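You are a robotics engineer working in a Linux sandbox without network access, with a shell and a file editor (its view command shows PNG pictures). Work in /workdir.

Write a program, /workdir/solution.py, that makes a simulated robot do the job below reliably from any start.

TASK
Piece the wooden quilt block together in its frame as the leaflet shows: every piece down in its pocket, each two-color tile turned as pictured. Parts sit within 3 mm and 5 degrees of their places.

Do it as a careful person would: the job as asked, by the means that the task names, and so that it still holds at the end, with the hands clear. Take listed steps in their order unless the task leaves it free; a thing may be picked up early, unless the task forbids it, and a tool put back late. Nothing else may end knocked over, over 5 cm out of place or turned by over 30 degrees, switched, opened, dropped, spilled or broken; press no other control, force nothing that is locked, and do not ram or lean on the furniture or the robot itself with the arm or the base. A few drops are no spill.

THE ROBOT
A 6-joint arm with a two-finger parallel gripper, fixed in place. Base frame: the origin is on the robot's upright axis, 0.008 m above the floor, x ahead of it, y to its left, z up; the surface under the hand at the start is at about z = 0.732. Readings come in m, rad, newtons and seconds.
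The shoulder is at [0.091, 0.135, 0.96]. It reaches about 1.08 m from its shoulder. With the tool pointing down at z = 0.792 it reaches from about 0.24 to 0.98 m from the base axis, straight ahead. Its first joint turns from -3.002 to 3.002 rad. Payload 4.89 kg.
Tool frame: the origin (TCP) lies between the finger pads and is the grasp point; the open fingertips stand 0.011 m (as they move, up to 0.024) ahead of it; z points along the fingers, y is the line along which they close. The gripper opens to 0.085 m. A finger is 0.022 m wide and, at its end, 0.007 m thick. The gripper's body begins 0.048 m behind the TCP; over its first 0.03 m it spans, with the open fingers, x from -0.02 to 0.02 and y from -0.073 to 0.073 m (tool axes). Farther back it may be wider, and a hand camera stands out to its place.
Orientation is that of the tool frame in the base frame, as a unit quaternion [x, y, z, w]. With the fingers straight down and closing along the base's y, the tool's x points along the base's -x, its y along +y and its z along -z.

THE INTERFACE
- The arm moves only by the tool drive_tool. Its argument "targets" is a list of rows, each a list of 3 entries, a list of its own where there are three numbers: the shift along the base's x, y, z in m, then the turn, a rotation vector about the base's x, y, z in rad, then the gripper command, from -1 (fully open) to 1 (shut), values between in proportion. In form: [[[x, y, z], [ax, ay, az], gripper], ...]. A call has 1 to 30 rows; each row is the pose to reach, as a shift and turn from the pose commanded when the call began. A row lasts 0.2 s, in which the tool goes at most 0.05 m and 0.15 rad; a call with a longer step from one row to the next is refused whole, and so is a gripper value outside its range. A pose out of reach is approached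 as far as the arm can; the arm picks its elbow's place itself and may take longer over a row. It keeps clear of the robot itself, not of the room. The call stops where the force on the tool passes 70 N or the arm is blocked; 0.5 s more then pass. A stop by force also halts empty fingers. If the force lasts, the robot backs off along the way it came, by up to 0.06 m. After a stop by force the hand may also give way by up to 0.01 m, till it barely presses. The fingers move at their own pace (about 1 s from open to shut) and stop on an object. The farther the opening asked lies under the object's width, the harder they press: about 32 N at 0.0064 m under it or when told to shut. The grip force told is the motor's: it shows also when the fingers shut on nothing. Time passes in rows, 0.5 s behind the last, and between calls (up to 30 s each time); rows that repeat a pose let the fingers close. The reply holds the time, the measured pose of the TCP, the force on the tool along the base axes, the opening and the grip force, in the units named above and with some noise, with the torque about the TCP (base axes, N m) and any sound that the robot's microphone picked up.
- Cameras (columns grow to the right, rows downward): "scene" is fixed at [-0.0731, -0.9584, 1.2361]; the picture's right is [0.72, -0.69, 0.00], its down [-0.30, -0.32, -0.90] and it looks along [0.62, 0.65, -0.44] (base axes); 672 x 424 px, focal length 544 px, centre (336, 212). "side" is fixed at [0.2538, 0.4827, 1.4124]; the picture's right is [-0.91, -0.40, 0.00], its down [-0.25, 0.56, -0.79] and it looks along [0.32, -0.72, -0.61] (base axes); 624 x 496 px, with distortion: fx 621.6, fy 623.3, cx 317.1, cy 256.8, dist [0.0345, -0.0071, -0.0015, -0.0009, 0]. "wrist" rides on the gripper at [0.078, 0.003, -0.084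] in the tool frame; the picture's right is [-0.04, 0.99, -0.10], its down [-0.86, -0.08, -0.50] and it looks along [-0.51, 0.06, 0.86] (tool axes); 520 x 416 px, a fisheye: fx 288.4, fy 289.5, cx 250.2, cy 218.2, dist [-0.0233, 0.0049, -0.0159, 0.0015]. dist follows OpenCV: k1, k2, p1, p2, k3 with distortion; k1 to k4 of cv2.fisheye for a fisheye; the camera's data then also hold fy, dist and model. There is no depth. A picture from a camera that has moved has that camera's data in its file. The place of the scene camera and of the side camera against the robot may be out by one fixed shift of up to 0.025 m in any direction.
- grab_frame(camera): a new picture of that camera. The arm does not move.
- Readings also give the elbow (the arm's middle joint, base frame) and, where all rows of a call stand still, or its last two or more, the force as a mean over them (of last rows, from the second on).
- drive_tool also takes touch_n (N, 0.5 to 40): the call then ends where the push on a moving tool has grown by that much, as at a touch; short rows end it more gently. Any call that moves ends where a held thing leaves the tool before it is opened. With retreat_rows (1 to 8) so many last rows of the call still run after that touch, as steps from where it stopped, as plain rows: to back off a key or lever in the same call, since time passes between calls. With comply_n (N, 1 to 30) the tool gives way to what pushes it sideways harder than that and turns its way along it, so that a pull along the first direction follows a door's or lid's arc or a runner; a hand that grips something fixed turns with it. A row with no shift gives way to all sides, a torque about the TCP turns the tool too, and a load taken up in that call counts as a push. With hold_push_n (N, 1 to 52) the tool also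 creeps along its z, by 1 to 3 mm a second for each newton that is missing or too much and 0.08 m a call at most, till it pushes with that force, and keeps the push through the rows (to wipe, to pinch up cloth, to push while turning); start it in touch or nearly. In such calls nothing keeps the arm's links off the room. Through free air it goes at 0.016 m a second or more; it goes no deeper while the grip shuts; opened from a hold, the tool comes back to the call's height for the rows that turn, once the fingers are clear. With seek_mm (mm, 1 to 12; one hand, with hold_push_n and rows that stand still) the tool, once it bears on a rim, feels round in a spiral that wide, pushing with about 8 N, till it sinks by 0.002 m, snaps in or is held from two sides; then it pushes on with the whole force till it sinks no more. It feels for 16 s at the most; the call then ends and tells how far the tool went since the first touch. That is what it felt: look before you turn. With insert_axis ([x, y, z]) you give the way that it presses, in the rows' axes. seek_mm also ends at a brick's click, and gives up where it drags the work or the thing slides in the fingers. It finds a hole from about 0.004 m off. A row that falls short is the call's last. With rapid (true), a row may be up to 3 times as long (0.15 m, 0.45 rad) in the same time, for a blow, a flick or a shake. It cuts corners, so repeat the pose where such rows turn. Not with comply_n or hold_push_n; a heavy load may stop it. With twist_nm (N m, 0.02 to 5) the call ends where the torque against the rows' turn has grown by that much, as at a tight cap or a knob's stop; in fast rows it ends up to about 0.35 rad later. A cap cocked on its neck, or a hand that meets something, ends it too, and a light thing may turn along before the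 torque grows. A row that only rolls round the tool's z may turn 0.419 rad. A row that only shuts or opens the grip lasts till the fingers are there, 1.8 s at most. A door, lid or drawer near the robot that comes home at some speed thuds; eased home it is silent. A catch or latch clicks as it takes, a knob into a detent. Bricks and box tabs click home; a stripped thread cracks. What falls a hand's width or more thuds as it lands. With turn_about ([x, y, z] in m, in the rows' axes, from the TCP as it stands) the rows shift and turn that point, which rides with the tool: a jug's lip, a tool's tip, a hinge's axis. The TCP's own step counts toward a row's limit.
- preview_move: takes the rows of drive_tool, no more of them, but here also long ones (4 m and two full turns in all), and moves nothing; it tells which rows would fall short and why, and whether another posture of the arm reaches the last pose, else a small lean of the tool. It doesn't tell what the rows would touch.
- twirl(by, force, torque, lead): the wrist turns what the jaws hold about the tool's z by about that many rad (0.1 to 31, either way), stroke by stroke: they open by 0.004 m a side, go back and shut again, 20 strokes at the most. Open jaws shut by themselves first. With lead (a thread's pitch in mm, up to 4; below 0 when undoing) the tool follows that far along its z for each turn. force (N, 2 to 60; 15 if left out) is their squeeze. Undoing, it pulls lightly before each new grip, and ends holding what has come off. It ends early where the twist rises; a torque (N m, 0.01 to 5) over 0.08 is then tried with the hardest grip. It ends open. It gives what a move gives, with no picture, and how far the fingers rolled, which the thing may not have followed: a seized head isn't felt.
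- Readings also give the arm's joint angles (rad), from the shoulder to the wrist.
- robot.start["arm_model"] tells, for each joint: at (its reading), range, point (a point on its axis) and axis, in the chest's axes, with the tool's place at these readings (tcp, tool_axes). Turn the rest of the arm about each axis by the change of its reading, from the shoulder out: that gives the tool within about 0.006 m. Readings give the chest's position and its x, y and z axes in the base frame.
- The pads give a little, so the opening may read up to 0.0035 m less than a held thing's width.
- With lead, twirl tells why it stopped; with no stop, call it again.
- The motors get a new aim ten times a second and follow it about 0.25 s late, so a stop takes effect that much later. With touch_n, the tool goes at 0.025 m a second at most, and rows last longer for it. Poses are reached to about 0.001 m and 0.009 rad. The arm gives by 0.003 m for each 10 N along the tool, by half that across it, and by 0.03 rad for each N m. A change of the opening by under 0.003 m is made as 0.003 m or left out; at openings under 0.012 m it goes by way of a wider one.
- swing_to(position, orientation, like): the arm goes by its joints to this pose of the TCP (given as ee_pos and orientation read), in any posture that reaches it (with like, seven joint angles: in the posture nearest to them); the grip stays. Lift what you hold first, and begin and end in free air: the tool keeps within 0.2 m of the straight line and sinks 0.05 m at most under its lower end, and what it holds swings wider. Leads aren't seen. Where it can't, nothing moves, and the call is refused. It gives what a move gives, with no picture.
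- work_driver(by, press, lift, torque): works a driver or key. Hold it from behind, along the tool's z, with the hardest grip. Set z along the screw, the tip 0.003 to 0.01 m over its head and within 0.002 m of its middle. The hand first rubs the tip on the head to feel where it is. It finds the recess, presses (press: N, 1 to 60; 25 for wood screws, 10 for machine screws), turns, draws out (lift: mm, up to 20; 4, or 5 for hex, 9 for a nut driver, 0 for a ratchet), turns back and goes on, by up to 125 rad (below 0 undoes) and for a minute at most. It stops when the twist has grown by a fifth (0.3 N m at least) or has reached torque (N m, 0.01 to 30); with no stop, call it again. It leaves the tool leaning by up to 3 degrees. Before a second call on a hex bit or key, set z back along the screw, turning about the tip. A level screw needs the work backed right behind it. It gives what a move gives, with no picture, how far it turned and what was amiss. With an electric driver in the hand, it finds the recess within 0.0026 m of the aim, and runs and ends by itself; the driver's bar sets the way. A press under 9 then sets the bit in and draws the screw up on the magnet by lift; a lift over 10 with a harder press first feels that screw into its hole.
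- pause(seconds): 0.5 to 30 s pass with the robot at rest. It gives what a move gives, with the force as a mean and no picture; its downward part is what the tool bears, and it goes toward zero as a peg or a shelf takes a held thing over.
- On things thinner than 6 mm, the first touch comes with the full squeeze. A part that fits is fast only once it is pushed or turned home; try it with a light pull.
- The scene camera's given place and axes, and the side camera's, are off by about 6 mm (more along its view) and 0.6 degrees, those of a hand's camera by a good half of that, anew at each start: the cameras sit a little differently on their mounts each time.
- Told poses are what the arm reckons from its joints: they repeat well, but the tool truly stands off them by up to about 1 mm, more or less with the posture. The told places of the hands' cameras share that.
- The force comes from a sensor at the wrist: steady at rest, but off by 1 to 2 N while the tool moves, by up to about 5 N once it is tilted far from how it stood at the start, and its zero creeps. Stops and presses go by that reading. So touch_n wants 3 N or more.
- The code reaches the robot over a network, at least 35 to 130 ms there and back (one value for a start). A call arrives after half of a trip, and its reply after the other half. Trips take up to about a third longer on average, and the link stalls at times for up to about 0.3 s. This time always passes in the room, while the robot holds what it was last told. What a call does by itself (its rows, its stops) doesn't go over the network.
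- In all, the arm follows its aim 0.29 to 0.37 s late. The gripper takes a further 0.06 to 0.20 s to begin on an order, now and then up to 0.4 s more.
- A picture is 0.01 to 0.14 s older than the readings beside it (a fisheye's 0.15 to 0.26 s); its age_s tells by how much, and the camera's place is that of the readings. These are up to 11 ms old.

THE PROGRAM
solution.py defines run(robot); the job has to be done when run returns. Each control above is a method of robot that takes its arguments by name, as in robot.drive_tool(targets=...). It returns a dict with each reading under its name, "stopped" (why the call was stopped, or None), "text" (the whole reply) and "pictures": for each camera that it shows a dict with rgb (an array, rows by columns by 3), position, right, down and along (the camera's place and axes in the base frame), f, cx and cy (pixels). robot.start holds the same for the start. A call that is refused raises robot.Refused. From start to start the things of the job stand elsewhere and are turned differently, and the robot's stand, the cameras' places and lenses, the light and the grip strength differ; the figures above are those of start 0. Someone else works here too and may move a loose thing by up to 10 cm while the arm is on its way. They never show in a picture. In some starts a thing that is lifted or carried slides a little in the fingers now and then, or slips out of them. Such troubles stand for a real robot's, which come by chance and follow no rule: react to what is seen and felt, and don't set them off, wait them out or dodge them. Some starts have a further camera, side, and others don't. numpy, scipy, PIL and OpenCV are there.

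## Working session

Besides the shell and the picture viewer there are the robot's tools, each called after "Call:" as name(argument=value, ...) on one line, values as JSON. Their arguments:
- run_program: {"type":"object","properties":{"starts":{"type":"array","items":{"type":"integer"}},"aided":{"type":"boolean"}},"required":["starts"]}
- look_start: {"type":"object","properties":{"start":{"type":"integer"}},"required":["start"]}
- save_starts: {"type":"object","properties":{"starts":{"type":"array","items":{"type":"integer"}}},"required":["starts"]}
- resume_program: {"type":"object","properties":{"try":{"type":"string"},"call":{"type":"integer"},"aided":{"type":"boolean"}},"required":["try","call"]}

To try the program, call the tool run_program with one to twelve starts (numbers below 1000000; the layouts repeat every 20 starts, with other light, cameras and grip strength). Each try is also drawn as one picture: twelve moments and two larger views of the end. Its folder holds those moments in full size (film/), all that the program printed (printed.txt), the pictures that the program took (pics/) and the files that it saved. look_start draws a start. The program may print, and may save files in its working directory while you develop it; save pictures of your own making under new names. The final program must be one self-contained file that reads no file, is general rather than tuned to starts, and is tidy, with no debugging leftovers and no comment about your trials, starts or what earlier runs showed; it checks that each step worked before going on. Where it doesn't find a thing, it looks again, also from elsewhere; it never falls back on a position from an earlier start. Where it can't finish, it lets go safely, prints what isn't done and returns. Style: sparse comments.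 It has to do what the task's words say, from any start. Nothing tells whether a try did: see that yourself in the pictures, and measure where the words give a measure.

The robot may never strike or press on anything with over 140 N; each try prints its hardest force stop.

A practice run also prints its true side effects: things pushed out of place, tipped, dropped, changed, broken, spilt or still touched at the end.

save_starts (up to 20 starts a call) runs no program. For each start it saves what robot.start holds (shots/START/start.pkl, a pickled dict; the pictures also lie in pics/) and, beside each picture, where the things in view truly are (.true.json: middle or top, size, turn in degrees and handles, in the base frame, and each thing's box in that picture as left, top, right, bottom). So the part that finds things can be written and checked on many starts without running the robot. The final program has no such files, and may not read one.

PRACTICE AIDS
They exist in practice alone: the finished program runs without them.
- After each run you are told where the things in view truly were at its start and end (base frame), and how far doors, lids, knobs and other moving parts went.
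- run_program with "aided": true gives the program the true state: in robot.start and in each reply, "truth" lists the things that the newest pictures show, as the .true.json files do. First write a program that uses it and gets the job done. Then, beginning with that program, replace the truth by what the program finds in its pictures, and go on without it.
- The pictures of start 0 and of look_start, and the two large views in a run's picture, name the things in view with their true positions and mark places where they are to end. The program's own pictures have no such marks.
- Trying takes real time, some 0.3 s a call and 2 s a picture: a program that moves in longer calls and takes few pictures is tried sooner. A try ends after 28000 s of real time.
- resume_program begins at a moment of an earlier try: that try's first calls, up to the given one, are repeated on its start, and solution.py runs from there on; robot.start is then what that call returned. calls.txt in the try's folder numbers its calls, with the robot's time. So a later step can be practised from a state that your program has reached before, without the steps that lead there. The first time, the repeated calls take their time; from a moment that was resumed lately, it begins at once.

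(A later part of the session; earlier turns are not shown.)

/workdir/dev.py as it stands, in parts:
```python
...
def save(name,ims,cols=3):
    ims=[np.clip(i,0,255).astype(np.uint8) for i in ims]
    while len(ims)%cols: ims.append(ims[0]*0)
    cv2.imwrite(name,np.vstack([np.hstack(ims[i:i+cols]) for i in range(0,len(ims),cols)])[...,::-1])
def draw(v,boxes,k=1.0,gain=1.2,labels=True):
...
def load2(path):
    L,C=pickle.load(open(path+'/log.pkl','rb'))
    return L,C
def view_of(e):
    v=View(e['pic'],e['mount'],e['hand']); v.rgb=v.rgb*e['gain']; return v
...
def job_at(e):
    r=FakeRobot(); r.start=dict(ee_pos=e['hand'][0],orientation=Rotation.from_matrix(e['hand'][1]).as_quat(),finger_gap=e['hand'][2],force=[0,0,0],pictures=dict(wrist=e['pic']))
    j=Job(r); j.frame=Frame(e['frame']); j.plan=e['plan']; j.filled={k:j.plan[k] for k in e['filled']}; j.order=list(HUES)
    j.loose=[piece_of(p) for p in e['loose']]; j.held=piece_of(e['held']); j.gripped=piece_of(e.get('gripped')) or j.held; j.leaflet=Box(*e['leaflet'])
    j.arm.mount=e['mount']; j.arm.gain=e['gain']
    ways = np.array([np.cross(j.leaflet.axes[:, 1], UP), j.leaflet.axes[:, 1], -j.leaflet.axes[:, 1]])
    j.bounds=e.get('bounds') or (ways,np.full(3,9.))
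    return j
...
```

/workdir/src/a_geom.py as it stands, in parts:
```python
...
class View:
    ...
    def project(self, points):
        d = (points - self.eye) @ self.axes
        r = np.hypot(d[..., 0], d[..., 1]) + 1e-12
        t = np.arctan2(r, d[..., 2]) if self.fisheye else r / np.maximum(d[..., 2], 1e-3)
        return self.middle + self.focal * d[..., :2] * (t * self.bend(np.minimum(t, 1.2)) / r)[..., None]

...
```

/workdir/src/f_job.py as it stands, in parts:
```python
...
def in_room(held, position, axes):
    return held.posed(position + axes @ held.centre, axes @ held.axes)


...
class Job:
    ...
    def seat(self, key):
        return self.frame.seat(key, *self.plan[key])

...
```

Call:
run_program(starts=[4,6,8,9,10,2], aided=true)

```text
start 4: the program ran to its end; ended at 603 s after 335 calls; force stops 0; side effects: none; picture: runs/007_start4/film.png
truly, at the start (base frame, m): quilt frame middle [0.644, -0.133, 0.763], turned -94.0 degrees; yellow middle tile middle [0.521, 0.03, 0.763], turned -25.0 degrees; red and cream tile middle [0.533, 0.197, 0.763], turned -31.0 degrees; green and cream tile middle [0.579, 0.067, 0.763], turned -176.0 degrees; blue border strip middle [0.64, -0.28, 0.763], turned 0.0 degrees; orange corner block middle [0.517, -0.313, 0.763], turned 103.0 degrees; red and cream tile middle [0.553, 0.129, 0.763], turned -146.0 degrees; green and cream tile middle [0.71, 0.28, 0.755], turned -12.0 degrees; blue border strip middle [0.64, -0.385, 0.763], turned 87.0 degrees; orange corner block middle [0.506, -0.374, 0.763], turned 94.0 degrees; red and cream tile middle [0.647, 0.145, 0.763], turned -174.0 degrees; green and cream tile middle [0.813, 0.165, 0.759], turned 105.0 degrees; blue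 border strip middle [0.697, -0.381, 0.763], turned -106.0 degrees; orange corner block middle [0.514, -0.425, 0.763], turned -82.0 degrees; red and cream tile middle [0.703, 0.167, 0.763], turned -163.0 degrees; green and cream tile middle [0.782, 0.275, 0.755], turned 156.0 degrees
truly, at the end (base frame, m): quilt frame middle [0.643, -0.133, 0.763], turned -94.0 degrees; yellow middle tile middle [0.644, -0.133, 0.774], turned -4.0 degrees; red and cream tile middle [0.646, -0.08, 0.774], turned -4.0 degrees; green and cream tile middle [0.586, -0.183, 0.774], turned 176.0 degrees; blue border strip middle [0.638, -0.229, 0.774], turned -4.0 degrees; orange corner block middle [0.541, -0.223, 0.774], turned 87.0 degrees; red and cream tile middle [0.64, -0.186, 0.774], turned 176.0 degrees; green and cream tile middle [0.694, -0.19, 0.774], turned -94.0 degrees; blue border strip middle [0.739, -0.139, 0.774], turned 86.0 degrees; orange corner block middle [0.553, -0.031, 0.777], turned 86.0 degrees; red and cream tile middle [0.696, -0.136, 0.774], turned -94.0 degrees; green and cream tile middle [0.7, -0.083, 0.774], turned -3.0 degrees; blue border strip middle [0.547, -0.127, 0.774], turned -94.0 degrees; orange corner block middle [0.745, -0.043, 0.774], turned -93.0 degrees; red and cream tile middle [0.59, -0.129, 0.774], turned 86.0 degrees; green and cream tile middle [0.593, -0.076, 0.774], turned 86.0 degrees
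The quilt block is complete.

start 6: the program ran to its end; ended at 666 s after 353 calls; force stops 0; side effects: none; picture: runs/007_start6/film.png
truly, at the start (base frame, m): quilt frame middle [0.461, -0.304, 0.764], turned -97.0 degrees; yellow middle tile middle [0.396, -0.006, 0.764], turned -104.0 degrees; red and cream tile middle [0.349, 0.119, 0.761], turned -19.0 degrees; green and cream tile middle [0.326, -0.015, 0.764], turned -81.0 degrees; blue border strip middle [0.363, -0.57, 0.764], turned 92.0 degrees; orange corner block middle [0.322, -0.444, 0.764], turned 166.0 degrees; red and cream tile middle [0.42, -0.093, 0.764], turned 37.0 degrees; green and cream tile middle [0.561, -0.029, 0.764], turned -4.0 degrees; blue border strip middle [0.423, -0.564, 0.764], turned -94.0 degrees; orange corner block middle [0.299, -0.534, 0.764], turned 118.0 degrees; red and cream tile middle [0.552, -0.128, 0.764], turned 142.0 degrees; green and cream tile middle [0.423, 0.058, 0.764], turned -10.0 degrees; blue border strip middle [0.478, -0.548, 0.764], turned -93.0 degrees; orange corner block middle [0.312, -0.568, 0.764], turned 83.0 degrees; red and cream tile middle [0.617, 0.026, 0.764], turned -129.0 degrees; green and cream tile middle [0.32, -0.117, 0.764], turned -1.0 degrees
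truly, at the end (base frame, m): quilt frame middle [0.461, -0.304, 0.764], turned -97.0 degrees; yellow middle tile middle [0.461, -0.303, 0.776], turned -97.0 degrees; red and cream tile middle [0.519, -0.31, 0.776], turned -97.0 degrees; green and cream tile middle [0.513, -0.37, 0.776], turned -97.0 degrees; blue border strip middle [0.448, -0.409, 0.776], turned 173.0 degrees; orange corner block middle [0.342, -0.396, 0.776], turned 173.0 degrees; red and cream tile middle [0.403, -0.297, 0.776], turned 83.0 degrees; green and cream tile middle [0.409, -0.238, 0.776], turned 83.0 degrees; blue border strip middle [0.474, -0.198, 0.776], turned 173.0 degrees; orange corner block middle [0.554, -0.421, 0.776], turned 173.0 degrees; red and cream tile middle [0.454, -0.362, 0.776], turned 173.0 degrees; green and cream tile middle [0.527, -0.252, 0.776], turned -7.0 degrees; blue border strip middle [0.355, -0.291, 0.776], turned -97.0 degrees; orange corner block middle [0.368, -0.186, 0.776], turned 83.0 degrees; red and cream tile middle [0.468, -0.245, 0.776], turned -7.0 degrees; green and cream tile middle [0.395, -0.355, 0.776], turned 173.0 degrees
Trying again: the piece slipped out of the fingers
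The quilt block is complete.

start 8: the program ran to its end; ended at 910 s after 546 calls; force stops 0; side effects: none; picture: runs/007_start8/film.png
truly, at the start (base frame, m): quilt frame middle [0.564, -0.192, 0.754], turned -94.0 degrees; yellow middle tile middle [0.531, 0.224, 0.746], turned 30.0 degrees; green and cream tile middle [0.454, 0.028, 0.754], turned -170.0 degrees; red and cream tile middle [0.367, 0.153, 0.754], turned 76.0 degrees; blue border strip middle [0.525, -0.455, 0.754], turned -108.0 degrees; orange corner block middle [0.45, -0.338, 0.754], turned -144.0 degrees; green and cream tile middle [0.579, 0.088, 0.754], turned -49.0 degrees; red and cream tile middle [0.626, -0.024, 0.754], turned -89.0 degrees; blue border strip middle [0.591, -0.412, 0.754], turned -88.0 degrees; orange corner block middle [0.466, -0.439, 0.754], turned -139.0 degrees; green and cream tile middle [0.522, -0.026, 0.754], turned 100.0 degrees; red and cream tile middle [0.664, 0.09, 0.754], turned 36.0 degrees; blue border strip middle [0.658, -0.429, 0.754], turned 98.0 degrees; orange corner block middle [0.487, -0.343, 0.754], turned 12.0 degrees; green and cream tile middle [0.473, 0.137, 0.754], turned 85.0 degrees; red and cream tile middle [0.453, 0.219, 0.746], turned 99.0 degrees
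truly, at the end (base frame, m): quilt frame middle [0.563, -0.192, 0.754], turned -94.0 degrees; yellow middle tile middle [0.564, -0.192, 0.765], turned -4.0 degrees; green and cream tile middle [0.56, -0.248, 0.765], turned 176.0 degrees; red and cream tile middle [0.623, -0.141, 0.765], turned -4.0 degrees; blue border strip middle [0.663, -0.2, 0.765], turned 86.0 degrees; orange corner block middle [0.671, -0.099, 0.765], turned 176.0 degrees; green and cream tile middle [0.619, -0.195, 0.765], turned -94.0 degrees; red and cream tile middle [0.616, -0.252, 0.765], turned -94.0 degrees; blue border strip middle [0.462, -0.186, 0.765], turned 86.0 degrees; orange corner block middle [0.456, -0.285, 0.765], turned 176.0 degrees; green and cream tile middle [0.508, -0.189, 0.765], turned 86.0 degrees; red and cream tile middle [0.512, -0.133, 0.765], turned 86.0 degrees; blue border strip middle [0.571, -0.092, 0.765], turned 176.0 degrees; orange corner block middle [0.657, -0.299, 0.765], turned -4.0 degrees; green and cream tile middle [0.568, -0.137, 0.765], turned -4.0 degrees; red and cream tile middle [0.503, -0.244, 0.765], turned 176.0 degrees
Trying again: the corner block cannot be made out in the fingers
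Trying again: the corner block cannot be made out in the fingers
Trying again: the corner block cannot be made out in the fingers
Trying again: the corner block cannot be made out in the fingers
Trying again: the corner block cannot be made out in the fingers
Trying again: the corner block cannot be made out in the fingers
Trying again: the corner block may not sit right
Trying again: the fingers met something beside the corner block
Trying again: the fingers met something beside the corner block
Trying again: the fingers met something beside the corner block
Trying again: the corner block offers no clear grasp
Trying again: the fingers met something beside the corner block
Trying again: the fingers met something beside the corner block
The quilt block is complete.

start 9: the program ran to its end; ended at 619 s after 342 calls; force stops 0; side effects: none; picture: runs/007_start9/film.png
truly, at the start (base frame, m): quilt frame middle [0.489, -0.141, 0.751], turned -97.0 degrees; yellow middle tile middle [0.355, 0.13, 0.751], turned -3.0 degrees; green and cream tile middle [0.507, 0.104, 0.751], turned -47.0 degrees; red and cream tile middle [0.408, 0.237, 0.751], turned 75.0 degrees; blue border strip middle [0.383, -0.413, 0.751], turned 74.0 degrees; orange corner block middle [0.344, -0.298, 0.751], turned 60.0 degrees; green and cream tile middle [0.481, 0.195, 0.751], turned -19.0 degrees; red and cream tile middle [0.474, 0.031, 0.751], turned -22.0 degrees; blue border strip middle [0.438, -0.417, 0.751], turned -98.0 degrees; orange corner block middle [0.334, -0.336, 0.751], turned -28.0 degrees; green and cream tile middle [0.606, 0.048, 0.751], turned 116.0 degrees; red and cream tile middle [0.613, 0.134, 0.751], turned -52.0 degrees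; blue border strip middle [0.485, -0.432, 0.751], turned 84.0 degrees; orange corner block middle [0.324, -0.433, 0.751], turned -43.0 degrees; green and cream tile middle [0.648, 0.203, 0.751], turned 100.0 degrees; red and cream tile middle [0.318, -0.081, 0.75], turned -165.0 degrees
truly, at the end (base frame, m): quilt frame middle [0.489, -0.141, 0.751], turned -97.0 degrees; yellow middle tile middle [0.488, -0.141, 0.764], turned -7.0 degrees; green and cream tile middle [0.549, -0.148, 0.764], turned -97.0 degrees; red and cream tile middle [0.557, -0.087, 0.764], turned -7.0 degrees; blue border strip middle [0.502, -0.032, 0.764], turned -7.0 degrees; orange corner block middle [0.367, -0.236, 0.764], turned 83.0 degrees; green and cream tile middle [0.496, -0.08, 0.764], turned -7.0 degrees; red and cream tile middle [0.421, -0.193, 0.764], turned 173.0 degrees; blue border strip middle [0.475, -0.249, 0.764], turned 173.0 degrees; orange corner block middle [0.611, -0.045, 0.764], turned -7.0 degrees; green and cream tile middle [0.482, -0.201, 0.764], turned 173.0 degrees; red and cream tile middle [0.542, -0.208, 0.764], turned -97.0 degrees; blue border strip middle [0.597, -0.154, 0.764], turned 83.0 degrees; orange corner block middle [0.585, -0.262, 0.764], turned -7.0 degrees; green and cream tile middle [0.429, -0.133, 0.764], turned 83.0 degrees; red and cream tile middle [0.435, -0.072, 0.764], turned 83.0 degrees
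The quilt block is complete.

start 10: the program ran to its end; ended at 837 s after 487 calls; force stops 0; side effects: none; picture: runs/007_start10/film.png
truly, at the start (base frame, m): quilt frame middle [0.604, -0.053, 0.765], turned -90.0 degrees; yellow middle tile middle [0.449, 0.268, 0.765], turned 179.0 degrees; green and cream tile middle [0.71, 0.351, 0.762], turned -73.0 degrees; red and cream tile middle [0.563, 0.353, 0.762], turned 163.0 degrees; blue border strip middle [0.531, -0.307, 0.765], turned 101.0 degrees; orange corner block middle [0.543, -0.2, 0.765], turned 105.0 degrees; green and cream tile middle [0.509, 0.224, 0.765], turned 46.0 degrees; red and cream tile middle [0.615, 0.286, 0.765], turned 162.0 degrees; blue border strip middle [0.588, -0.321, 0.765], turned 98.0 degrees; orange corner block middle [0.446, -0.286, 0.765], turned -148.0 degrees; green and cream tile middle [0.788, 0.248, 0.757], turned 74.0 degrees; red and cream tile middle [0.685, 0.288, 0.765], turned 178.0 degrees; blue border strip middle [0.642, -0.285, 0.765], turned -88.0 degrees; orange corner block middle [0.448, -0.173, 0.765], turned 162.0 degrees; green and cream tile middle [0.504, 0.126, 0.765], turned 164.0 degrees; red and cream tile middle [0.427, 0.107, 0.765], turned -43.0 degrees
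truly, at the end (base frame, m): quilt frame middle [0.604, -0.053, 0.765], turned -89.0 degrees; yellow middle tile middle [0.603, -0.054, 0.778], turned -179.0 degrees; green and cream tile middle [0.604, -0.114, 0.778], turned -180.0 degrees; red and cream tile middle [0.542, 0.007, 0.778], turned 91.0 degrees; blue border strip middle [0.605, -0.163, 0.778], turned -179.0 degrees; orange corner block middle [0.493, 0.055, 0.778], turned -180.0 degrees; green and cream tile middle [0.604, 0.008, 0.778], turned 1.0 degrees; red and cream tile middle [0.543, -0.115, 0.778], turned -179.0 degrees; blue border strip middle [0.603, 0.056, 0.778], turned -179.0 degrees; orange corner block middle [0.714, 0.057, 0.778], turned -179.0 degrees; green and cream tile middle [0.542, -0.054, 0.778], turned 91.0 degrees; red and cream tile middle [0.665, -0.114, 0.778], turned -89.0 degrees; blue border strip middle [0.494, -0.054, 0.778], turned -89.0 degrees; orange corner block middle [0.495, -0.164, 0.778], turned -179.0 degrees; green and cream tile middle [0.665, -0.053, 0.778], turned -90.0 degrees; red and cream tile middle [0.665, 0.008, 0.778], turned 1.0 degrees
Trying again: the corner block may not sit right
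Trying again: the fingers met something beside the corner block
Trying again: the fingers met something beside the corner block
Trying again: the corner block offers no clear grasp
Trying again: the fingers met something beside the corner block
Trying again: the fingers met something beside the corner block
The quilt block is complete.

start 2: the program ran to its end; ended at 692 s after 384 calls; force stops 0; side effects: none; picture: runs/007_start2/film.png
truly, at the start (base frame, m): quilt frame middle [0.508, -0.093, 0.752], turned -102.0 degrees; yellow middle tile middle [0.529, 0.338, 0.748], turned 72.0 degrees; green and cream tile middle [0.542, 0.186, 0.752], turned 21.0 degrees; red and cream tile middle [0.462, 0.238, 0.752], turned 111.0 degrees; blue border strip middle [0.451, -0.345, 0.752], turned 91.0 degrees; orange corner block middle [0.376, -0.238, 0.752], turned -21.0 degrees; green and cream tile middle [0.396, 0.306, 0.752], turned 30.0 degrees; red and cream tile middle [0.509, 0.104, 0.752], turned 159.0 degrees; blue border strip middle [0.496, -0.361, 0.752], turned 102.0 degrees; orange corner block middle [0.408, -0.331, 0.752], turned -70.0 degrees; green and cream tile middle [0.709, 0.234, 0.744], turned -139.0 degrees; red and cream tile middle [0.363, 0.182, 0.752], turned -21.0 degrees; blue border strip middle [0.556, -0.352, 0.752], turned 97.0 degrees; orange corner block middle [0.38, -0.366, 0.752], turned 137.0 degrees; green and cream tile middle [0.47, 0.299, 0.752], turned 114.0 degrees; red and cream tile middle [0.325, -0.056, 0.749], turned -78.0 degrees
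truly, at the end (base frame, m): quilt frame middle [0.507, -0.093, 0.752], turned -102.0 degrees; yellow middle tile middle [0.507, -0.093, 0.763], turned -12.0 degrees; green and cream tile middle [0.559, -0.104, 0.763], turned -102.0 degrees; red and cream tile middle [0.465, -0.03, 0.763], turned 79.0 degrees; blue border strip middle [0.489, -0.187, 0.763], turned 169.0 degrees; orange corner block middle [0.432, 0.02, 0.763], turned -11.0 degrees; green and cream tile middle [0.455, -0.083, 0.763], turned 78.0 degrees; red and cream tile middle [0.444, -0.135, 0.763], turned 169.0 degrees; blue border strip middle [0.413, -0.075, 0.763], turned -101.0 degrees; orange corner block middle [0.583, -0.207, 0.763], turned -101.0 degrees; green and cream tile middle [0.497, -0.145, 0.763], turned 168.0 degrees; red and cream tile middle [0.571, -0.052, 0.763], turned -12.0 degrees; blue border strip middle [0.527, 0.0, 0.763], turned 168.0 degrees; orange corner block middle [0.621, -0.019, 0.763], turned 169.0 degrees; green and cream tile middle [0.518, -0.041, 0.763], turned -12.0 degrees; red and cream tile middle [0.549, -0.157, 0.763], turned -101.0 degrees
Trying again: the corner block cannot be made out in the fingers
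Trying again: the corner block cannot be made out in the fingers
Trying again: the corner block cannot be made out in the fingers
Trying again: the corner block cannot be made out in the fingers
The quilt block is complete.
```

```bash
cd /workdir && for s in 4 8 10 2; do echo "== $s"; awk '/pick orange/{f=1} f' runs/007_start$s/notes.txt | cut -c1-200 | head -$([ $s = 8 ] && echo 110 || echo 60); done | head -240
```

```text
== 4
 468 c260 v81 pick orange [ 0.563 -0.532  0.762] [ 0.32 -1.21 -1.94] 1.00
 474 c263 v82   gauge 7.36 2.23 0.86
 474 c263 v82   exact z -7.30 tilt 0.00 0.90 yaw -110.61 swing 0.17 risk 0.43 cost 0.84
 480 c265 v82   gap 18.40 18.56 off [-0.19  -0.276  0.244] [-0.8 -0.6 -0.2]
 480 c265 v82 place (2, -2) 1 0.00 -3.56
 486 c268 v83   held [-0.135  0.    -0.699] 0.00 0.50 0.50
 486 c268 v83   frame [-0.64 -0.18  1.57] 0.98
 489 c270 v84   held [-0.108  0.    -0.519] 0.00 0.50 0.50
 489 c270 v84   frame [ 0.13 -0.15  2.47] 0.99
 497 c273 v84   insert 1.30 False False False dip -2.47 end [-0.601 -0.213  1.168] [-0.6  0.4 -0.7] [-1.6  0.3  3.9]
 501 c276 v85   frame [-0.07   0.072 -1.21 ] 0.97
 501 c276 v85   seated (2, -2) [ 0.02  -0.107  0.734] 1.03 1.00 1.00
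 503 c278 v86 pick orange [ 0.514 -0.424  0.762] [ 0.895 -0.771  0.08 ] 1.00
 508 c281 v87   gauge -0.21 2.83 1.00
 508 c281 v87   exact z 0.00 tilt 0.00 1.00 yaw 8.20 swing 0.00 risk 0.00 cost -0.03
 513 c283 v87   gap 18.40 18.56 off [ 0.259 -0.02  -0.412] [ 0.1 -0.3  0.2]
 513 c283 v87 place (2, 2) 0 0.00 -3.40
 519 c286 v88   held [-0.013  0.    -0.721] 0.00 0.61 0.61
 519 c286 v88   frame [ 0.657 -1.076  0.75 ] 0.97
 522 c288 v89   held [-0.017  0.    -0.321] 0.00 0.56 0.56
 522 c288 v89   frame [-0.24  0.02  2.27] 0.99
 530 c291 v89   insert 1.30 False False False dip -2.47 end [-0.314  0.05   0.464] [ 2.9 -0.4  0.9] [-1.7  0.3  2.9]
 533 c294 v90   frame [-0.392  0.007  1.133] 0.97
 533 c294 v90   seated (2, 2) [-0.008  0.044  0.267] 0.65 1.00 1.00
 536 c296 v91 pick orange [ 0.517 -0.312  0.763] [ 0.494 -0.491 -0.362] 1.00
 540 c299 v92   gauge -0.26 3.09 1.00
 540 c299 v92   exact z 0.00 tilt 0.00 1.00 yaw 13.11 swing -0.00 risk 0.00 cost 0.05
 546 c301 v92   gap 18.40 18.56 off [ 0.324  0.009 -0.114] [-0.4 -0.3 -0.3]
 546 c301 v92 place (-2, -2) 0 0.00 -3.16
 548 c303 v93   held [-0.012  0.    -0.109] 0.00 0.56 0.56
 548 c303 v93   frame [-0.35  1.42 -5.93] 0.99
 551 c305 v94   held [-0.036  0.    -0.313] 0.00 0.69 0.69
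 551 c305 v94   frame [ 0.323 -0.144  0.679] 0.99
 560 c308 v94   insert 1.30 False False False dip -2.47 end [-0.124 -0.22   0.455] [-0.2 -0.7 -0.7] [-0.9  0.4  3.5]
 563 c311 v95   frame [ 0.142  0.074 -0.661] 0.99
 563 c311 v95   seated (-2, -2) [-0.007 -0.173 -0.323] 0.42 1.00 1.00
 565 c313 v96 pick orange [ 0.507 -0.375  0.761] [-0.136  0.423 -0.177] 1.00
 569 c316 v97   gauge -0.13 1.80 1.00
 569 c316 v97   exact z 0.00 tilt 0.00 1.00 yaw 4.26 swing -0.00 risk 0.00 cost 0.05
 574 c318 v97   gap 18.40 18.56 off [0.287 0.123 0.083] [0.3 0.  0.7]
 574 c318 v97 place (-2, 2) 0 0.00 -3.50
 579 c320 v98   held [-0.009  0.     0.3  ] 0.00 0.47 0.47
 579 c320 v98   frame [ 0.17 -0.63  1.67] 0.99
 582 c322 v99   held [-0.    0.03  9.87] -0.00 0.50 0.50
 582 c322 v99   frame [0.269 0.339 1.493] 0.98
 591 c325 v99   insert 1.30 False False False dip -2.47 end [ 0.308 -0.392 -0.821] [-0.2  0.2 -0.3] [ 0.  -0.1 -0.1]
 595 c328 v100   frame [-0.089 -0.552 -0.723] 0.99
 595 c328 v100   seated (-2, 2) [-0.07 -0.03 -1.7 ] -1.46 1.00 1.00
 597 c330 v101   frame [-0.137  0.457 -1.327] 0.98
 597 c330 v101   seated (-1, -1) [ 0.017 -0.07   0.635] 0.95 1.00 1.00
 597 c330 v101   seated (-1, 0) [0.053 0.107 1.234] 1.57 1.00 1.00
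 597 c330 v101   seated (-1, 1) [ 0.157 -0.113  0.561] 1.35 1.00 0.90
 597 c330 v101   seated (0, -1) [0.058 0.113 0.619] 1.09 1.00 1.00
 597 c330 v101   seated (0, 0) [0.008 0.094 0.806] 1.02 1.00 1.00
 597 c330 v101   seated (0, 1) [ 0.065 -0.085 -0.754] 0.53 1.00 1.00
 597 c330 v101   seated (1, -1) [ 0.008 -0.01   0.727] 1.63 1.00 1.00
 597 c330 v101   seated (1, 0) [-0.03   0.091 -0.33 ] 0.14 1.00 0.83
 597 c330 v101   seated (1, 1) [ 0.033 -0.03   0.121] 1.36 1.00 1.00
 597 c330 v101   seated (-2, -2) [-0.251 -0.097  0.463] 0.95 1.00 1.00
 597 c330 v101   seated (-2, 2) [ 0.07 -0.03  1.64] 2.02 1.00 0.54
== 8
 461 c254 v78 pick orange [ 0.485 -0.343  0.751] [2.7  0.09 1.28] 1.00
 466 c257 v79   gauge 0.40 2.83 1.00
 466 c257 v79   exact z -0.00 tilt 0.00 1.00 yaw 10.97 swing 0.00 risk 0.00 cost -0.03
 471 c259 v79   gap 19.80 19.36 off [ 0.066 -0.308  0.265] [0.5 0.7 0.6]
 471 c259 v79 place (2, -2) 0 0.00 -3.69
 474 c261 v80   held [-0.009  0.     0.519] 0.00 0.42 0.42
 474 c261 v80   frame [-0.671 -0.088 -0.92 ] 0.99
 477 c263 v81   held [-0.02   0.     0.105] 0.00 0.50 0.50
 477 c263 v81   frame [0.45  0.095 0.397] 0.99
 486 c266 v81   insert 1.30 False False False dip -2.47 end [ 0.027 -0.636 -0.032] [ 1.2  0.3 -0.2] [0.4 0.6 2.6]
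 489 c269 v82   frame [-0.297  0.138 -0.213] 0.98
 489 c269 v82   seated (2, -2) [ 0.024 -0.171  0.436] 0.98 1.00 1.00
 491 c271 v83 pick orange [ 0.45  -0.338  0.754] [-0.006  0.135 -0.27 ] 1.00
 496 c274 v84   gauge 0.56 1.59 1.00
 496 c274 v84   exact z -0.00 tilt 0.00 1.00 yaw 35.89 swing 0.00 risk 0.00 cost 0.01
 501 c276 v84   gap 19.40 19.36 off [-0.062  0.027  0.065] [0.  0.5 1.6]
 501 c276 v84 place (2, 2) 0 0.00 -3.73
 505 c278 v85   held [-0.018  0.     0.346] 0.00 0.28 0.28
 505 c278 v85 TROUBLE the corner block cannot be made out in the fingers
 509 c281 v86   frame [ 0.569 -0.97   0.111] 1.00
 509 c281 v86 place (2, 2) 0 0.00 -3.72
 511 c283 v87   held [0.   0.04 9.12] 0.00 0.36 0.36
 511 c283 v87   frame [-0.12  -0.135 -0.53 ] 0.98
 513 c285 v88   held [-0.014  0.     0.105] 0.00 0.44 0.44
 513 c285 v88   frame [ 0.168 -0.106 -0.044] 0.99
 523 c288 v88   insert 1.30 False False False dip -2.47 end [0.029 0.279 0.275] [0.4 0.4 0.8] [0.  1.  3.3]
 527 c291 v89   frame [-0.079 -0.01   0.249] 0.99
 527 c291 v89   seated (2, 2) [0.013 0.06  1.033] 1.51 1.00 1.00
 530 c293 v90 pick orange [ 0.467 -0.44   0.752] [-0.35   0.839 -0.216] 1.00
 534 c296 v91   gauge -0.24 1.67 1.00
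 534 c296 v91   exact z 0.00 tilt 0.00 1.00 yaw 41.15 swing -0.00 risk 0.00 cost 0.10
 539 c298 v91   gap 19.40 19.36 off [-0.253 -0.102  0.374] [0.4 0.6 0.7]
 539 c298 v91 place (-2, -2) 0 0.00 -3.74
 543 c300 v92   held [ 0.02 -0.02 11.72] 0.00 0.47 0.47
 543 c300 v92   frame [-1.01   1.437 -0.187] 0.97
 545 c302 v93   held [-0.019  0.    -0.109] 0.00 0.33 0.33
 545 c302 v93 TROUBLE the corner block cannot be made out in the fingers
 549 c305 v94   frame [ 0.369  0.087 -1.278] 0.98
 549 c305 v94 place (-2, -2) 0 0.00 -3.82
 551 c307 v95   held [0.02 0.08 2.82] 0.00 0.25 0.25
 551 c307 v95 TROUBLE the corner block cannot be made out in the fingers
 553 c309 v96   frame [0.037 0.168 1.175] 0.96
 553 c309 v96 set aside [ 0.482 -0.356  0.778] 1.02
 560 c312 v96     stop: stopped in row 7: the force on the tool changed by as much as was asked; the commanded pose now lies on the row's line, as far along as the tool got [] [0.7, 0.7, 0.7]
 566 c316 v97 pick orange [ 0.419 -0.506  0.751] [ 0.024 -0.209 -0.491] 0.88
 570 c319 v98   exact z -3.74 tilt 21.10 0.94 yaw -35.64 swing -0.00 risk 0.00 cost 0.39
 575 c321 v98   gap 19.40 19.36 off [ 0.117 -0.461 -0.008] [ 0.5 -0.1  0.3]
 575 c321 v98 place (-2, -2) 1 0.00 -3.76
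 579 c323 v99   held [-0.014 -0.038  0.577] 0.00 0.33 0.33
 579 c323 v99 TROUBLE the corner block cannot be made out in the fingers
 583 c326 v100   frame [ 0.183 -0.231 -0.088] 0.98
 583 c326 v100 place (-2, -2) 1 0.00 -3.76
 585 c328 v101   held [-0.007  0.     0.29 ] 0.00 0.33 0.33
 585 c328 v101 TROUBLE the corner block cannot be made out in the fingers
 587 c330 v102   frame [-0.104  0.063 -1.158] 0.98
 587 c330 v102 set aside [ 0.552 -0.361  0.777] 1.02
 595 c333 v102     stop: stopped in row 8: the force on the tool changed by as much as was asked; the commanded pose now lies on the row's line, as far along as the tool got [] [0.3, 0.6, 0.9]
 600 c337 v103 pick orange [ 0.481 -0.356  0.755] [ 0.979 -0.081 -0.529] 1.00
 604 c340 v104   gauge 0.05 2.03 1.00
 604 c340 v104   exact z 0.00 tilt 0.00 1.00 yaw -3.52 swing 0.00 risk 0.00 cost 0.05
 609 c342 v104   gap 19.40 19.36 off [ 0.378 -0.103  0.074] [0.2 0.8 0.8]
 609 c342 v104 place (-2, -2) 0 0.00 -3.83
 612 c344 v105   held [-0.01 -0.09 11.17] -0.00 0.60 0.60
 612 c344 v105   frame [-0.278  0.064  1.492] 0.96
 614 c346 v106   held [-0.02   0.     0.333] 0.00 0.33 0.33
 614 c346 v106 TROUBLE the corner block cannot be made out in the fingers
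 618 c349 v107   frame [ 0.053 -0.175 -0.97 ] 0.98
 618 c349 v107 place (-2, -2) 0 0.00 -3.80
 620 c351 v108   held [-0.01 -0.1  10.61] -0.00 0.40 0.40
 620 c351 v108   frame [ 0.111 -0.034  1.44 ] 1.00
 623 c353 v109   held [-0.024  0.    -0.114] 0.00 0.36 0.36
 623 c353 v109   frame [ 0.13  0.02 -1.8 ] 0.97
 633 c356 v109   insert 1.30 False False False dip -2.47 end [-0.185 -0.071  0.288] [0.8 0.8 0.3] [0.2 0.9 3.1]
 636 c359 v110   frame [-0.204  0.096  0.54 ] 0.99
 636 c359 v110   seated (-2, -2) [-0.057 -0.001 -0.845] -0.57 1.00 1.00
 638 c361 v111 pick orange [ 0.551 -0.361  0.754] [-0.003  0.181 -1.101] 0.94
 642 c364 v112   gauge 0.37 1.86 0.94
 642 c364 v112   exact z -0.00 tilt 0.00 0.94 yaw -3.95 swing 0.00 risk 0.00 cost 0.05
 648 c366 v112   gap 19.40 19.36 off [ 0.142 -0.229  0.273] [0.4 0.9 1.2]
 648 c366 v112 place (-2, 2) 1 0.00 -3.79
 652 c368 v113   held [ 6.07 -0.32  9.91] -0.42 0.38 0.79
 652 c368 v113   frame [ 0.64 -0.82  2.4 ] 0.99
 655 c370 v114   held [ 9.38  0.15 11.51] 21.61 0.42 0.75
 655 c370 v114   frame [-0.032 -0.022  0.61 ] 1.00
 665 c373 v114   insert 1.30 False False False dip -2.47 end [ 0.122 -0.033 -0.891] [ 0.9  0.4 -0.1] [0.7 0.3 0.2]
 668 c376 v115   frame [ 0.52  0.09 -1.94] 0.99
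 668 c376 v115   seated (-2, 2) [-0.06  0.21 -4.27] -3.74 0.83 0.91
 668 c376 v115 TROUBLE the corner block may not sit right
 674 c381 v117 refind 0.96 [ 0.563 -0.192  0.763 -0.064  0.968]
 675 c383 v118   frame [ 0.03  -0.034 -0.386] 0.96
 675 c383 v118   seated (-1, -1) [-0.156 -0.149 -0.152] -0.02 1.00 1.00
 675 c383 v118   seated (-1, 0) [ 0.031 -0.305  0.952] 2.23 1.00 1.00
 675 c383 v118   seated (-1, 1) [ 0.103 -0.087  0.348] 1.55 1.00 1.00
 675 c383 v118   seated (0, -1) [0.137 0.25  1.073] 1.43 1.00 1.00
 675 c383 v118   seated (0, 0) [-0.018  0.152  0.991] 1.52 1.00 1.00
 675 c383 v118   seated (0, 1) [ 0.218 -0.476  0.351] 1.15 1.00 1.00
 675 c383 v118   seated (1, 0) [-0.041  0.122 -0.558] 0.17 1.00 0.92
 675 c383 v118   seated (1, 1) [ 0.073 -0.161  0.338] 1.99 1.00 1.00
 675 c383 v118   seated (-2, -2) [-0.417 -0.022 -0.618] 0.37 1.00 1.00
 675 c383 v118   seated (-2, 2) [0.03 0.06 4.59] 5.31 1.00 0.62
 675 c383 v118   seated (2, 2) [ 0.029 -0.053  0.558] 0.88 1.00 0.67
 675 c383 v118   seated (-2, 0) [-0.193  0.019  0.641] 1.49 1.00 1.00
 675 c383 v118   seated (2, 0) [-0.111 -0.284 -0.045] 1.07 1.00 1.00
 675 c383 v118   seated (0, 2) [ 0.091 -0.036  0.644] 1.17 1.00 0.88
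 677 c385 v119   frame [-0.101 -0.253 -1.144] 0.97
 677 c385 v119   seated (-1, -1) [-0.18 -0.12  1.63] 2.72 1.00 1.00
 677 c385 v119   seated (-1, 0) [-0.042  0.015 -0.887] 0.79 1.00 1.00
 677 c385 v119   seated (-1, 1) [-0.23  -0.046 -0.574] 0.53 1.00 1.00
 677 c385 v119   seated (0, -1) [0.052 0.003 1.289] 1.70 1.00 0.92
 677 c385 v119   seated (0, 0) [-0.007  0.172  1.439] 2.05 1.00 1.00
== 10
 481 c261 v82 pick orange [ 0.668 -0.413  0.764] [-0.202 -0.572 -0.619] 1.00
 486 c264 v83   gauge -0.78 0.66 1.00
 486 c264 v83   exact z 0.00 tilt 0.00 1.00 yaw -94.03 swing 0.17 risk 0.43 cost 0.75
 491 c266 v83   gap 21.30 21.14 off [ 0.106 -0.107 -0.014] [-0.8  0.1  0.5]
 491 c266 v83 place (2, -2) 1 0.00 0.62
 496 c268 v84   held [-0.729 -0.076 -0.093] 0.00 0.81 0.81
 496 c268 v84   frame [-0.16  0.83 -2.7 ] 0.99
 499 c270 v85   held [-0.693 -0.104  0.121] 0.00 0.83 0.83
 499 c270 v85   frame [ 0.094  0.325 -0.124] 0.99
 507 c273 v85   insert 1.30 False False False dip -2.47 end [ 0.49  -0.546  0.135] [ 3.2 -1.3  0.1] [ 0.4 -0.5  3.1]
 510 c276 v86   frame [-0.331 -0.079  0.233] 1.00
 510 c276 v86   seated (2, -2) [-0.024 -0.109 -0.216] 0.12 1.00 1.00
 513 c278 v87 pick orange [ 0.444 -0.289  0.762] [2.89 1.67 0.8 ] 1.00
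 518 c281 v88   gauge -0.72 1.95 1.00
 518 c281 v88   exact z 0.00 tilt 0.00 1.00 yaw 31.88 swing 0.00 risk 0.00 cost -0.01
 523 c283 v88   gap 21.30 21.14 off [ 0.433 -0.243  0.438] [-0.4 -0.2  0.9]
 523 c283 v88 place (2, 2) 0 0.00 0.48
 529 c286 v89   held [-0.028 -0.103 -0.673] 0.00 0.64 0.64
 529 c286 v89   frame [ 0.956 -0.646  0.61 ] 0.99
 532 c288 v90   held [-0.031 -0.086 -0.529] -0.00 0.69 0.69
 532 c288 v90   frame [ 0.26 -0.58 -3.14] 0.98
 540 c291 v90     stop: stopped in row 6: the force on the tool changed by as much as was asked; the commanded pose now lies on the row's line, as far along as the tool got [] [-1.0, 0.3, 0.7]
 540 c291 v90   insert 1.30 False False True dip -2.47 end [-0.077  0.787  0.966] [-0.3  1.4  0.7] [-1.   0.3  0.7]
 544 c294 v91   frame [-0.34  0.36  2.77] 0.99
 544 c294 v91   seated (2, 2) [0.072 0.202 1.272] 1.78 1.00 1.00
 546 c296 v92 pick orange [ 0.448 -0.174  0.764] [ 0.49 -1.63  0.07] 1.00
 552 c299 v93   gauge 0.20 1.77 1.00
 552 c299 v93   exact z 0.00 tilt 0.00 1.00 yaw -18.00 swing -0.00 risk 0.00 cost 0.05
 557 c301 v93   gap 21.30 21.14 off [0.538 0.468 0.338] [-0.5 -0.6  0.2]
 557 c301 v93 place (-2, -2) 1 0.00 0.49
 560 c303 v94   held [-0.022 -0.117 -0.274] 0.00 0.75 0.75
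 560 c303 v94   frame [-0.4   1.2   2.58] 0.95
 563 c305 v95   held [-0.029 -0.08  -0.716] 0.00 0.83 0.83
 563 c305 v95   frame [0.194 0.329 0.386] 0.98
 571 c308 v95     stop: stopped in row 6: the force on the tool changed by as much as was asked; the commanded pose now lies on the row's line, as far along as the tool got [] [-0.6, -0.7, 1.0]
 571 c308 v95   insert 1.30 False False True dip -2.47 end [ 0.141 -0.309  0.952] [-2.6 -0.2 -0.2] [-0.6 -0.7  1. ]
 575 c311 v96   frame [-0.057  0.095  0.575] 0.99
 575 c311 v96   seated (-2, -2) [-0.003 -0.031 -0.383] 0.57 1.00 1.00
 578 c313 v97 pick orange [ 0.533 -0.192  0.78 ] [10.5  -7.48 -9.85] 0.92
 583 c316 v98   exact z -2.91 tilt 11.54 0.88 yaw -73.66 swing 0.00 risk 2.10 cost 2.45
 589 c318 v98   gap 21.30 21.14 off [0.222 0.496 0.375] [-0.6 -0.6  0.7]
 589 c318 v98 place (-2, 2) 1 0.00 0.69
 594 c320 v99   held [ 0.79 -0.05  3.45] 0.00 0.65 0.65
 594 c320 v99   frame [ 0.538 -0.902  1.065] 0.97
 596 c322 v100   held [ 0.78 -0.04  3.46] -0.00 0.65 0.65
 596 c322 v100   frame [-0.08 -0.57 -3.67] 0.99
 605 c325 v100     stop: stopped in row 6: the force on the tool changed by as much as was asked; the commanded pose now lies on the row's line, as far along as the tool got [] [-0.3, 0.8, 0.4]
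 605 c325 v100   insert 1.30 False False True dip -2.47 end [0.08 0.05 2.59] [-0.5  0.4 -0.3] [-0.3  0.8  0.4]
 609 c329 v102   held [ 0.65 -0.05  4.22] -0.00 0.57 0.57
 609 c329 v102   frame [-0.188 -0.078 -0.672] 0.98
 618 c332 v102   insert 1.80 False False False dip -3.43 end [ 0.199  0.352 -0.279] [-0.6 -0.1  0.1] [-0.8 -0.1  1.2]
 622 c335 v103   frame [0.52  0.743 0.658] 0.99
 622 c335 v103   seated (-2, 2) [ 0.13 -0.07  4.18] 4.97 1.00 1.00
 622 c335 v103 TROUBLE the corner block may not sit right
 627 c340 v105 refind 0.97 [ 0.604 -0.054  0.775  0.011  1.057]
 630 c342 v106   frame [-0.13   0.067 -0.432] 0.98
 630 c342 v106   seated (-1, -1) [-0.227 -0.31   0.421] 0.81 1.00 0.90
 630 c342 v106   seated (-1, 0) [-0.058 -0.165 -1.272] -0.88 1.00 0.92
 630 c342 v106   seated (-1, 1) [-0.084  0.07  -0.348] 0.21 1.00 1.00
 630 c342 v106   seated (0, -1) [ 0.053  0.105 -0.594] 0.32 1.00 1.00
== 2
 493 c266 v79 pick orange [ 0.498 -0.532  0.75 ] [ 2.53 -3.16 -3.09] 0.96
 497 c269 v80   gauge 6.63 1.73 0.94
 497 c269 v80   exact z -6.47 tilt 0.00 0.94 yaw -87.54 swing 0.17 risk 0.43 cost 0.72
 502 c271 v80   gap 18.30 18.50 off [ 0.279 -0.194  0.002] [0.4 0.  0.8]
 502 c271 v80 place (2, -2) 1 0.00 -11.32
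 507 c273 v81   held [0.089 0.    0.635] 0.00 0.31 0.31
```

View /workdir/runs/007_start4/film.png

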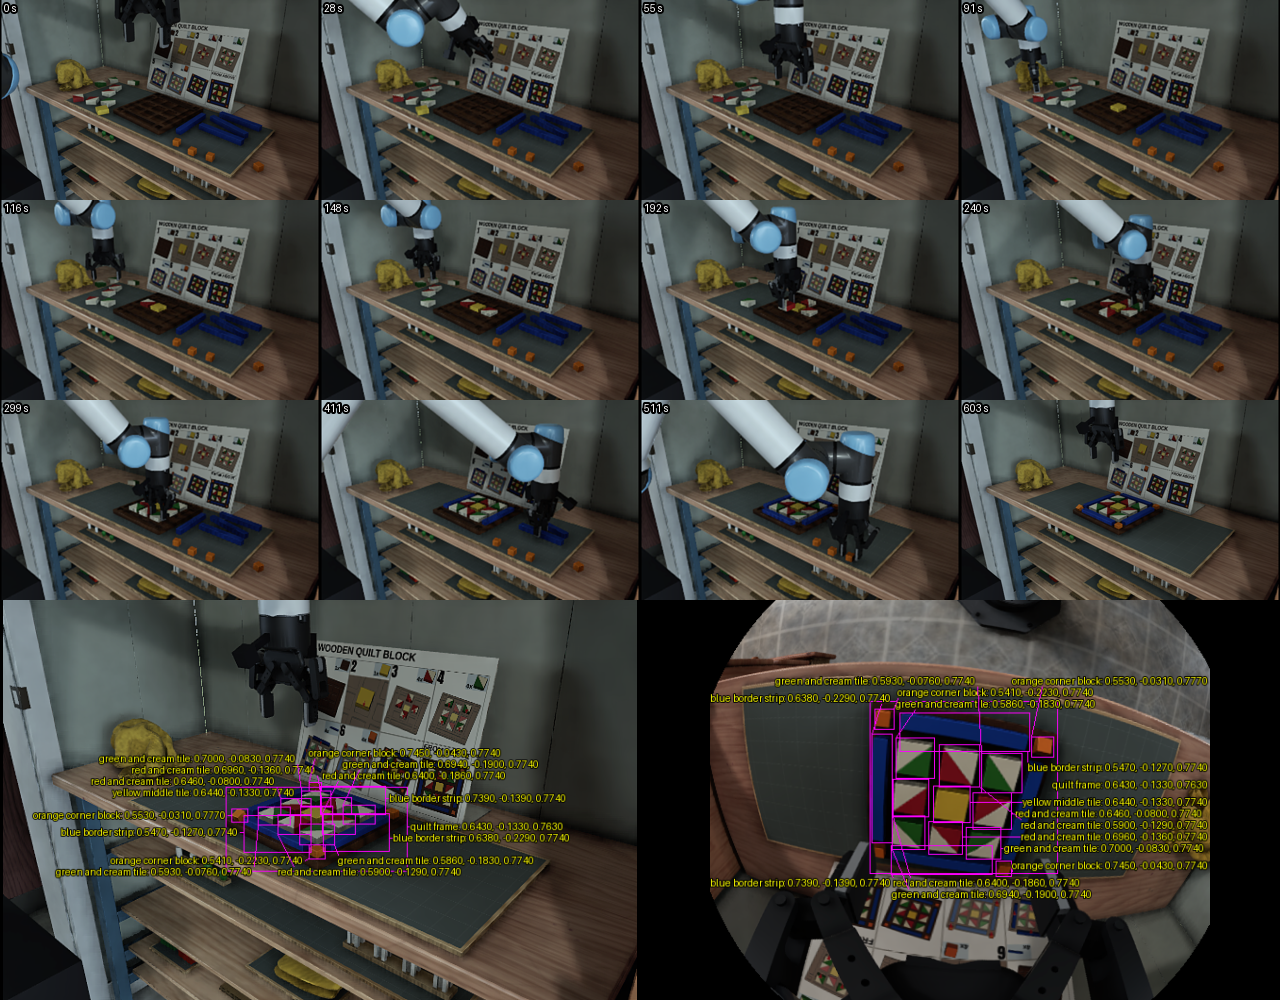

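```bash
cd /workdir && cat > t11.py <<'EOF'
from dev import *
ims=[]
for s,idx in ((4,(83,94,98,99)),(8,(85,92,113,114)),(10,(84,95,99,102))):
    L,C=load2(f'runs/007_start{s}')
    for i in idx:
        e=L[i]; j=job_at(e); v=view_of(e); p=in_room(j.gripped,*j.arm.pose)
        k=3; im=draw(v,[p],k,1.6,False); raw=draw(v,[],k,1.6); c=np.int32(v.project(p.centre)*k)
        ims.append(np.hstack([a[c[1]-150:c[1]+150,c[0]-110:c[0]+110] for a in (raw,im)]))
save('/tmp/a.png',ims,4)
for s,idx in ((4,(99,100,101,103)),(8,(114,115,118,120)),(10,(97,98,99,100,101,102,103,106))):
    L,C=load2(f'runs/007_start{s}')
    for i in idx:
        e=L[i]; j=job_at(e); ref=j.seat((-2,2)).centre if i>98 else e['hand'][0]
        t=min((t for t in e['truth'] if 'orange' in t['name']),key=lambda t:np.linalg.norm((t['centre']-ref)[:2]))
        print(s,i,{k:t[k] for k in t if k not in('name','box')},j.seat((-2,2)).centre)
EOF
python t11.py
```

```text
4 99 {'centre': [0.554, -0.03, 0.789], 'size': [0.019, 0.019, 0.018], 'yaw': 89.0, 'tilt': 17, 'foot_top_z': [0.777, 0.801]} [ 0.5527 -0.0309  0.7739]
4 100 {'centre': [0.553, -0.031, 0.777], 'size': [0.019, 0.019, 0.018], 'yaw': 86.0, 'tilt': 26, 'foot_top_z': [0.765, 0.789]} [ 0.5528 -0.0307  0.7739]
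4 101 {'centre': [0.553, -0.031, 0.777], 'size': [0.019, 0.019, 0.018], 'yaw': 86.0, 'tilt': 26, 'foot_top_z': [0.765, 0.789]} [ 0.5528 -0.0311  0.7739]
4 103 {'centre': [0.553, -0.031, 0.777], 'size': [0.019, 0.019, 0.018], 'yaw': 86.0, 'tilt': 26, 'foot_top_z': [0.765, 0.789]} [ 0.5526 -0.0307  0.7739]
8 114 {'centre': [0.456, -0.285, 0.765], 'size': [0.019, 0.019, 0.018], 'yaw': 176.0, 'tilt': 0, 'foot_top_z': [0.756, 0.775]} [ 0.4693 -0.0853  0.7649]
8 115 {'centre': [0.456, -0.285, 0.765], 'size': [0.019, 0.019, 0.018], 'yaw': 176.0, 'tilt': 0, 'foot_top_z': [0.756, 0.775]} [ 0.4692 -0.0854  0.7649]
8 118 {'centre': [0.456, -0.285, 0.765], 'size': [0.019, 0.019, 0.018], 'yaw': 176.0, 'tilt': 0, 'foot_top_z': [0.756, 0.775]} [ 0.4691 -0.085   0.765 ]
8 120 {'centre': [0.456, -0.285, 0.765], 'size': [0.019, 0.019, 0.018], 'yaw': 176.0, 'tilt': 0, 'foot_top_z': [0.756, 0.775]} [ 0.4692 -0.0851  0.765 ]
10 97 {'centre': [0.543, -0.2, 0.765], 'size': [0.021, 0.021, 0.02], 'yaw': 105.0, 'tilt': 0, 'foot_top_z': [0.755, 0.775]} [0.4926 0.0553 0.7775]
10 98 {'centre': [0.543, -0.2, 0.765], 'size': [0.021, 0.021, 0.02], 'yaw': 105.0, 'tilt': 0, 'foot_top_z': [0.755, 0.775]} [0.4926 0.0553 0.7775]
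10 99 {'centre': [0.49, 0.056, 0.811], 'size': [0.021, 0.021, 0.02], 'yaw': -179.0, 'tilt': 11, 'foot_top_z': [0.799, 0.823]} [0.4926 0.0553 0.7775]
10 100 {'centre': [0.495, 0.058, 0.8], 'size': [0.021, 0.021, 0.02], 'yaw': 178.0, 'tilt': 26, 'foot_top_z': [0.785, 0.815]} [0.493  0.0543 0.7775]
10 101 {'centre': [0.492, 0.055, 0.786], 'size': [0.021, 0.021, 0.02], 'yaw': -179.0, 'tilt': 11, 'foot_top_z': [0.774, 0.798]} [0.4933 0.0542 0.7775]
10 102 {'centre': [0.494, 0.057, 0.8], 'size': [0.021, 0.021, 0.02], 'yaw': 178.0, 'tilt': 26, 'foot_top_z': [0.785, 0.815]} [0.4933 0.0542 0.7775]
10 103 {'centre': [0.493, 0.056, 0.781], 'size': [0.021, 0.021, 0.02], 'yaw': -179.0, 'tilt': 25, 'foot_top_z': [0.767, 0.795]} [0.4932 0.0542 0.7775]
10 106 {'centre': [0.493, 0.056, 0.781], 'size': [0.021, 0.021, 0.02], 'yaw': -179.0, 'tilt': 25, 'foot_top_z': [0.767, 0.795]} [0.4931 0.0543 0.7775]
```

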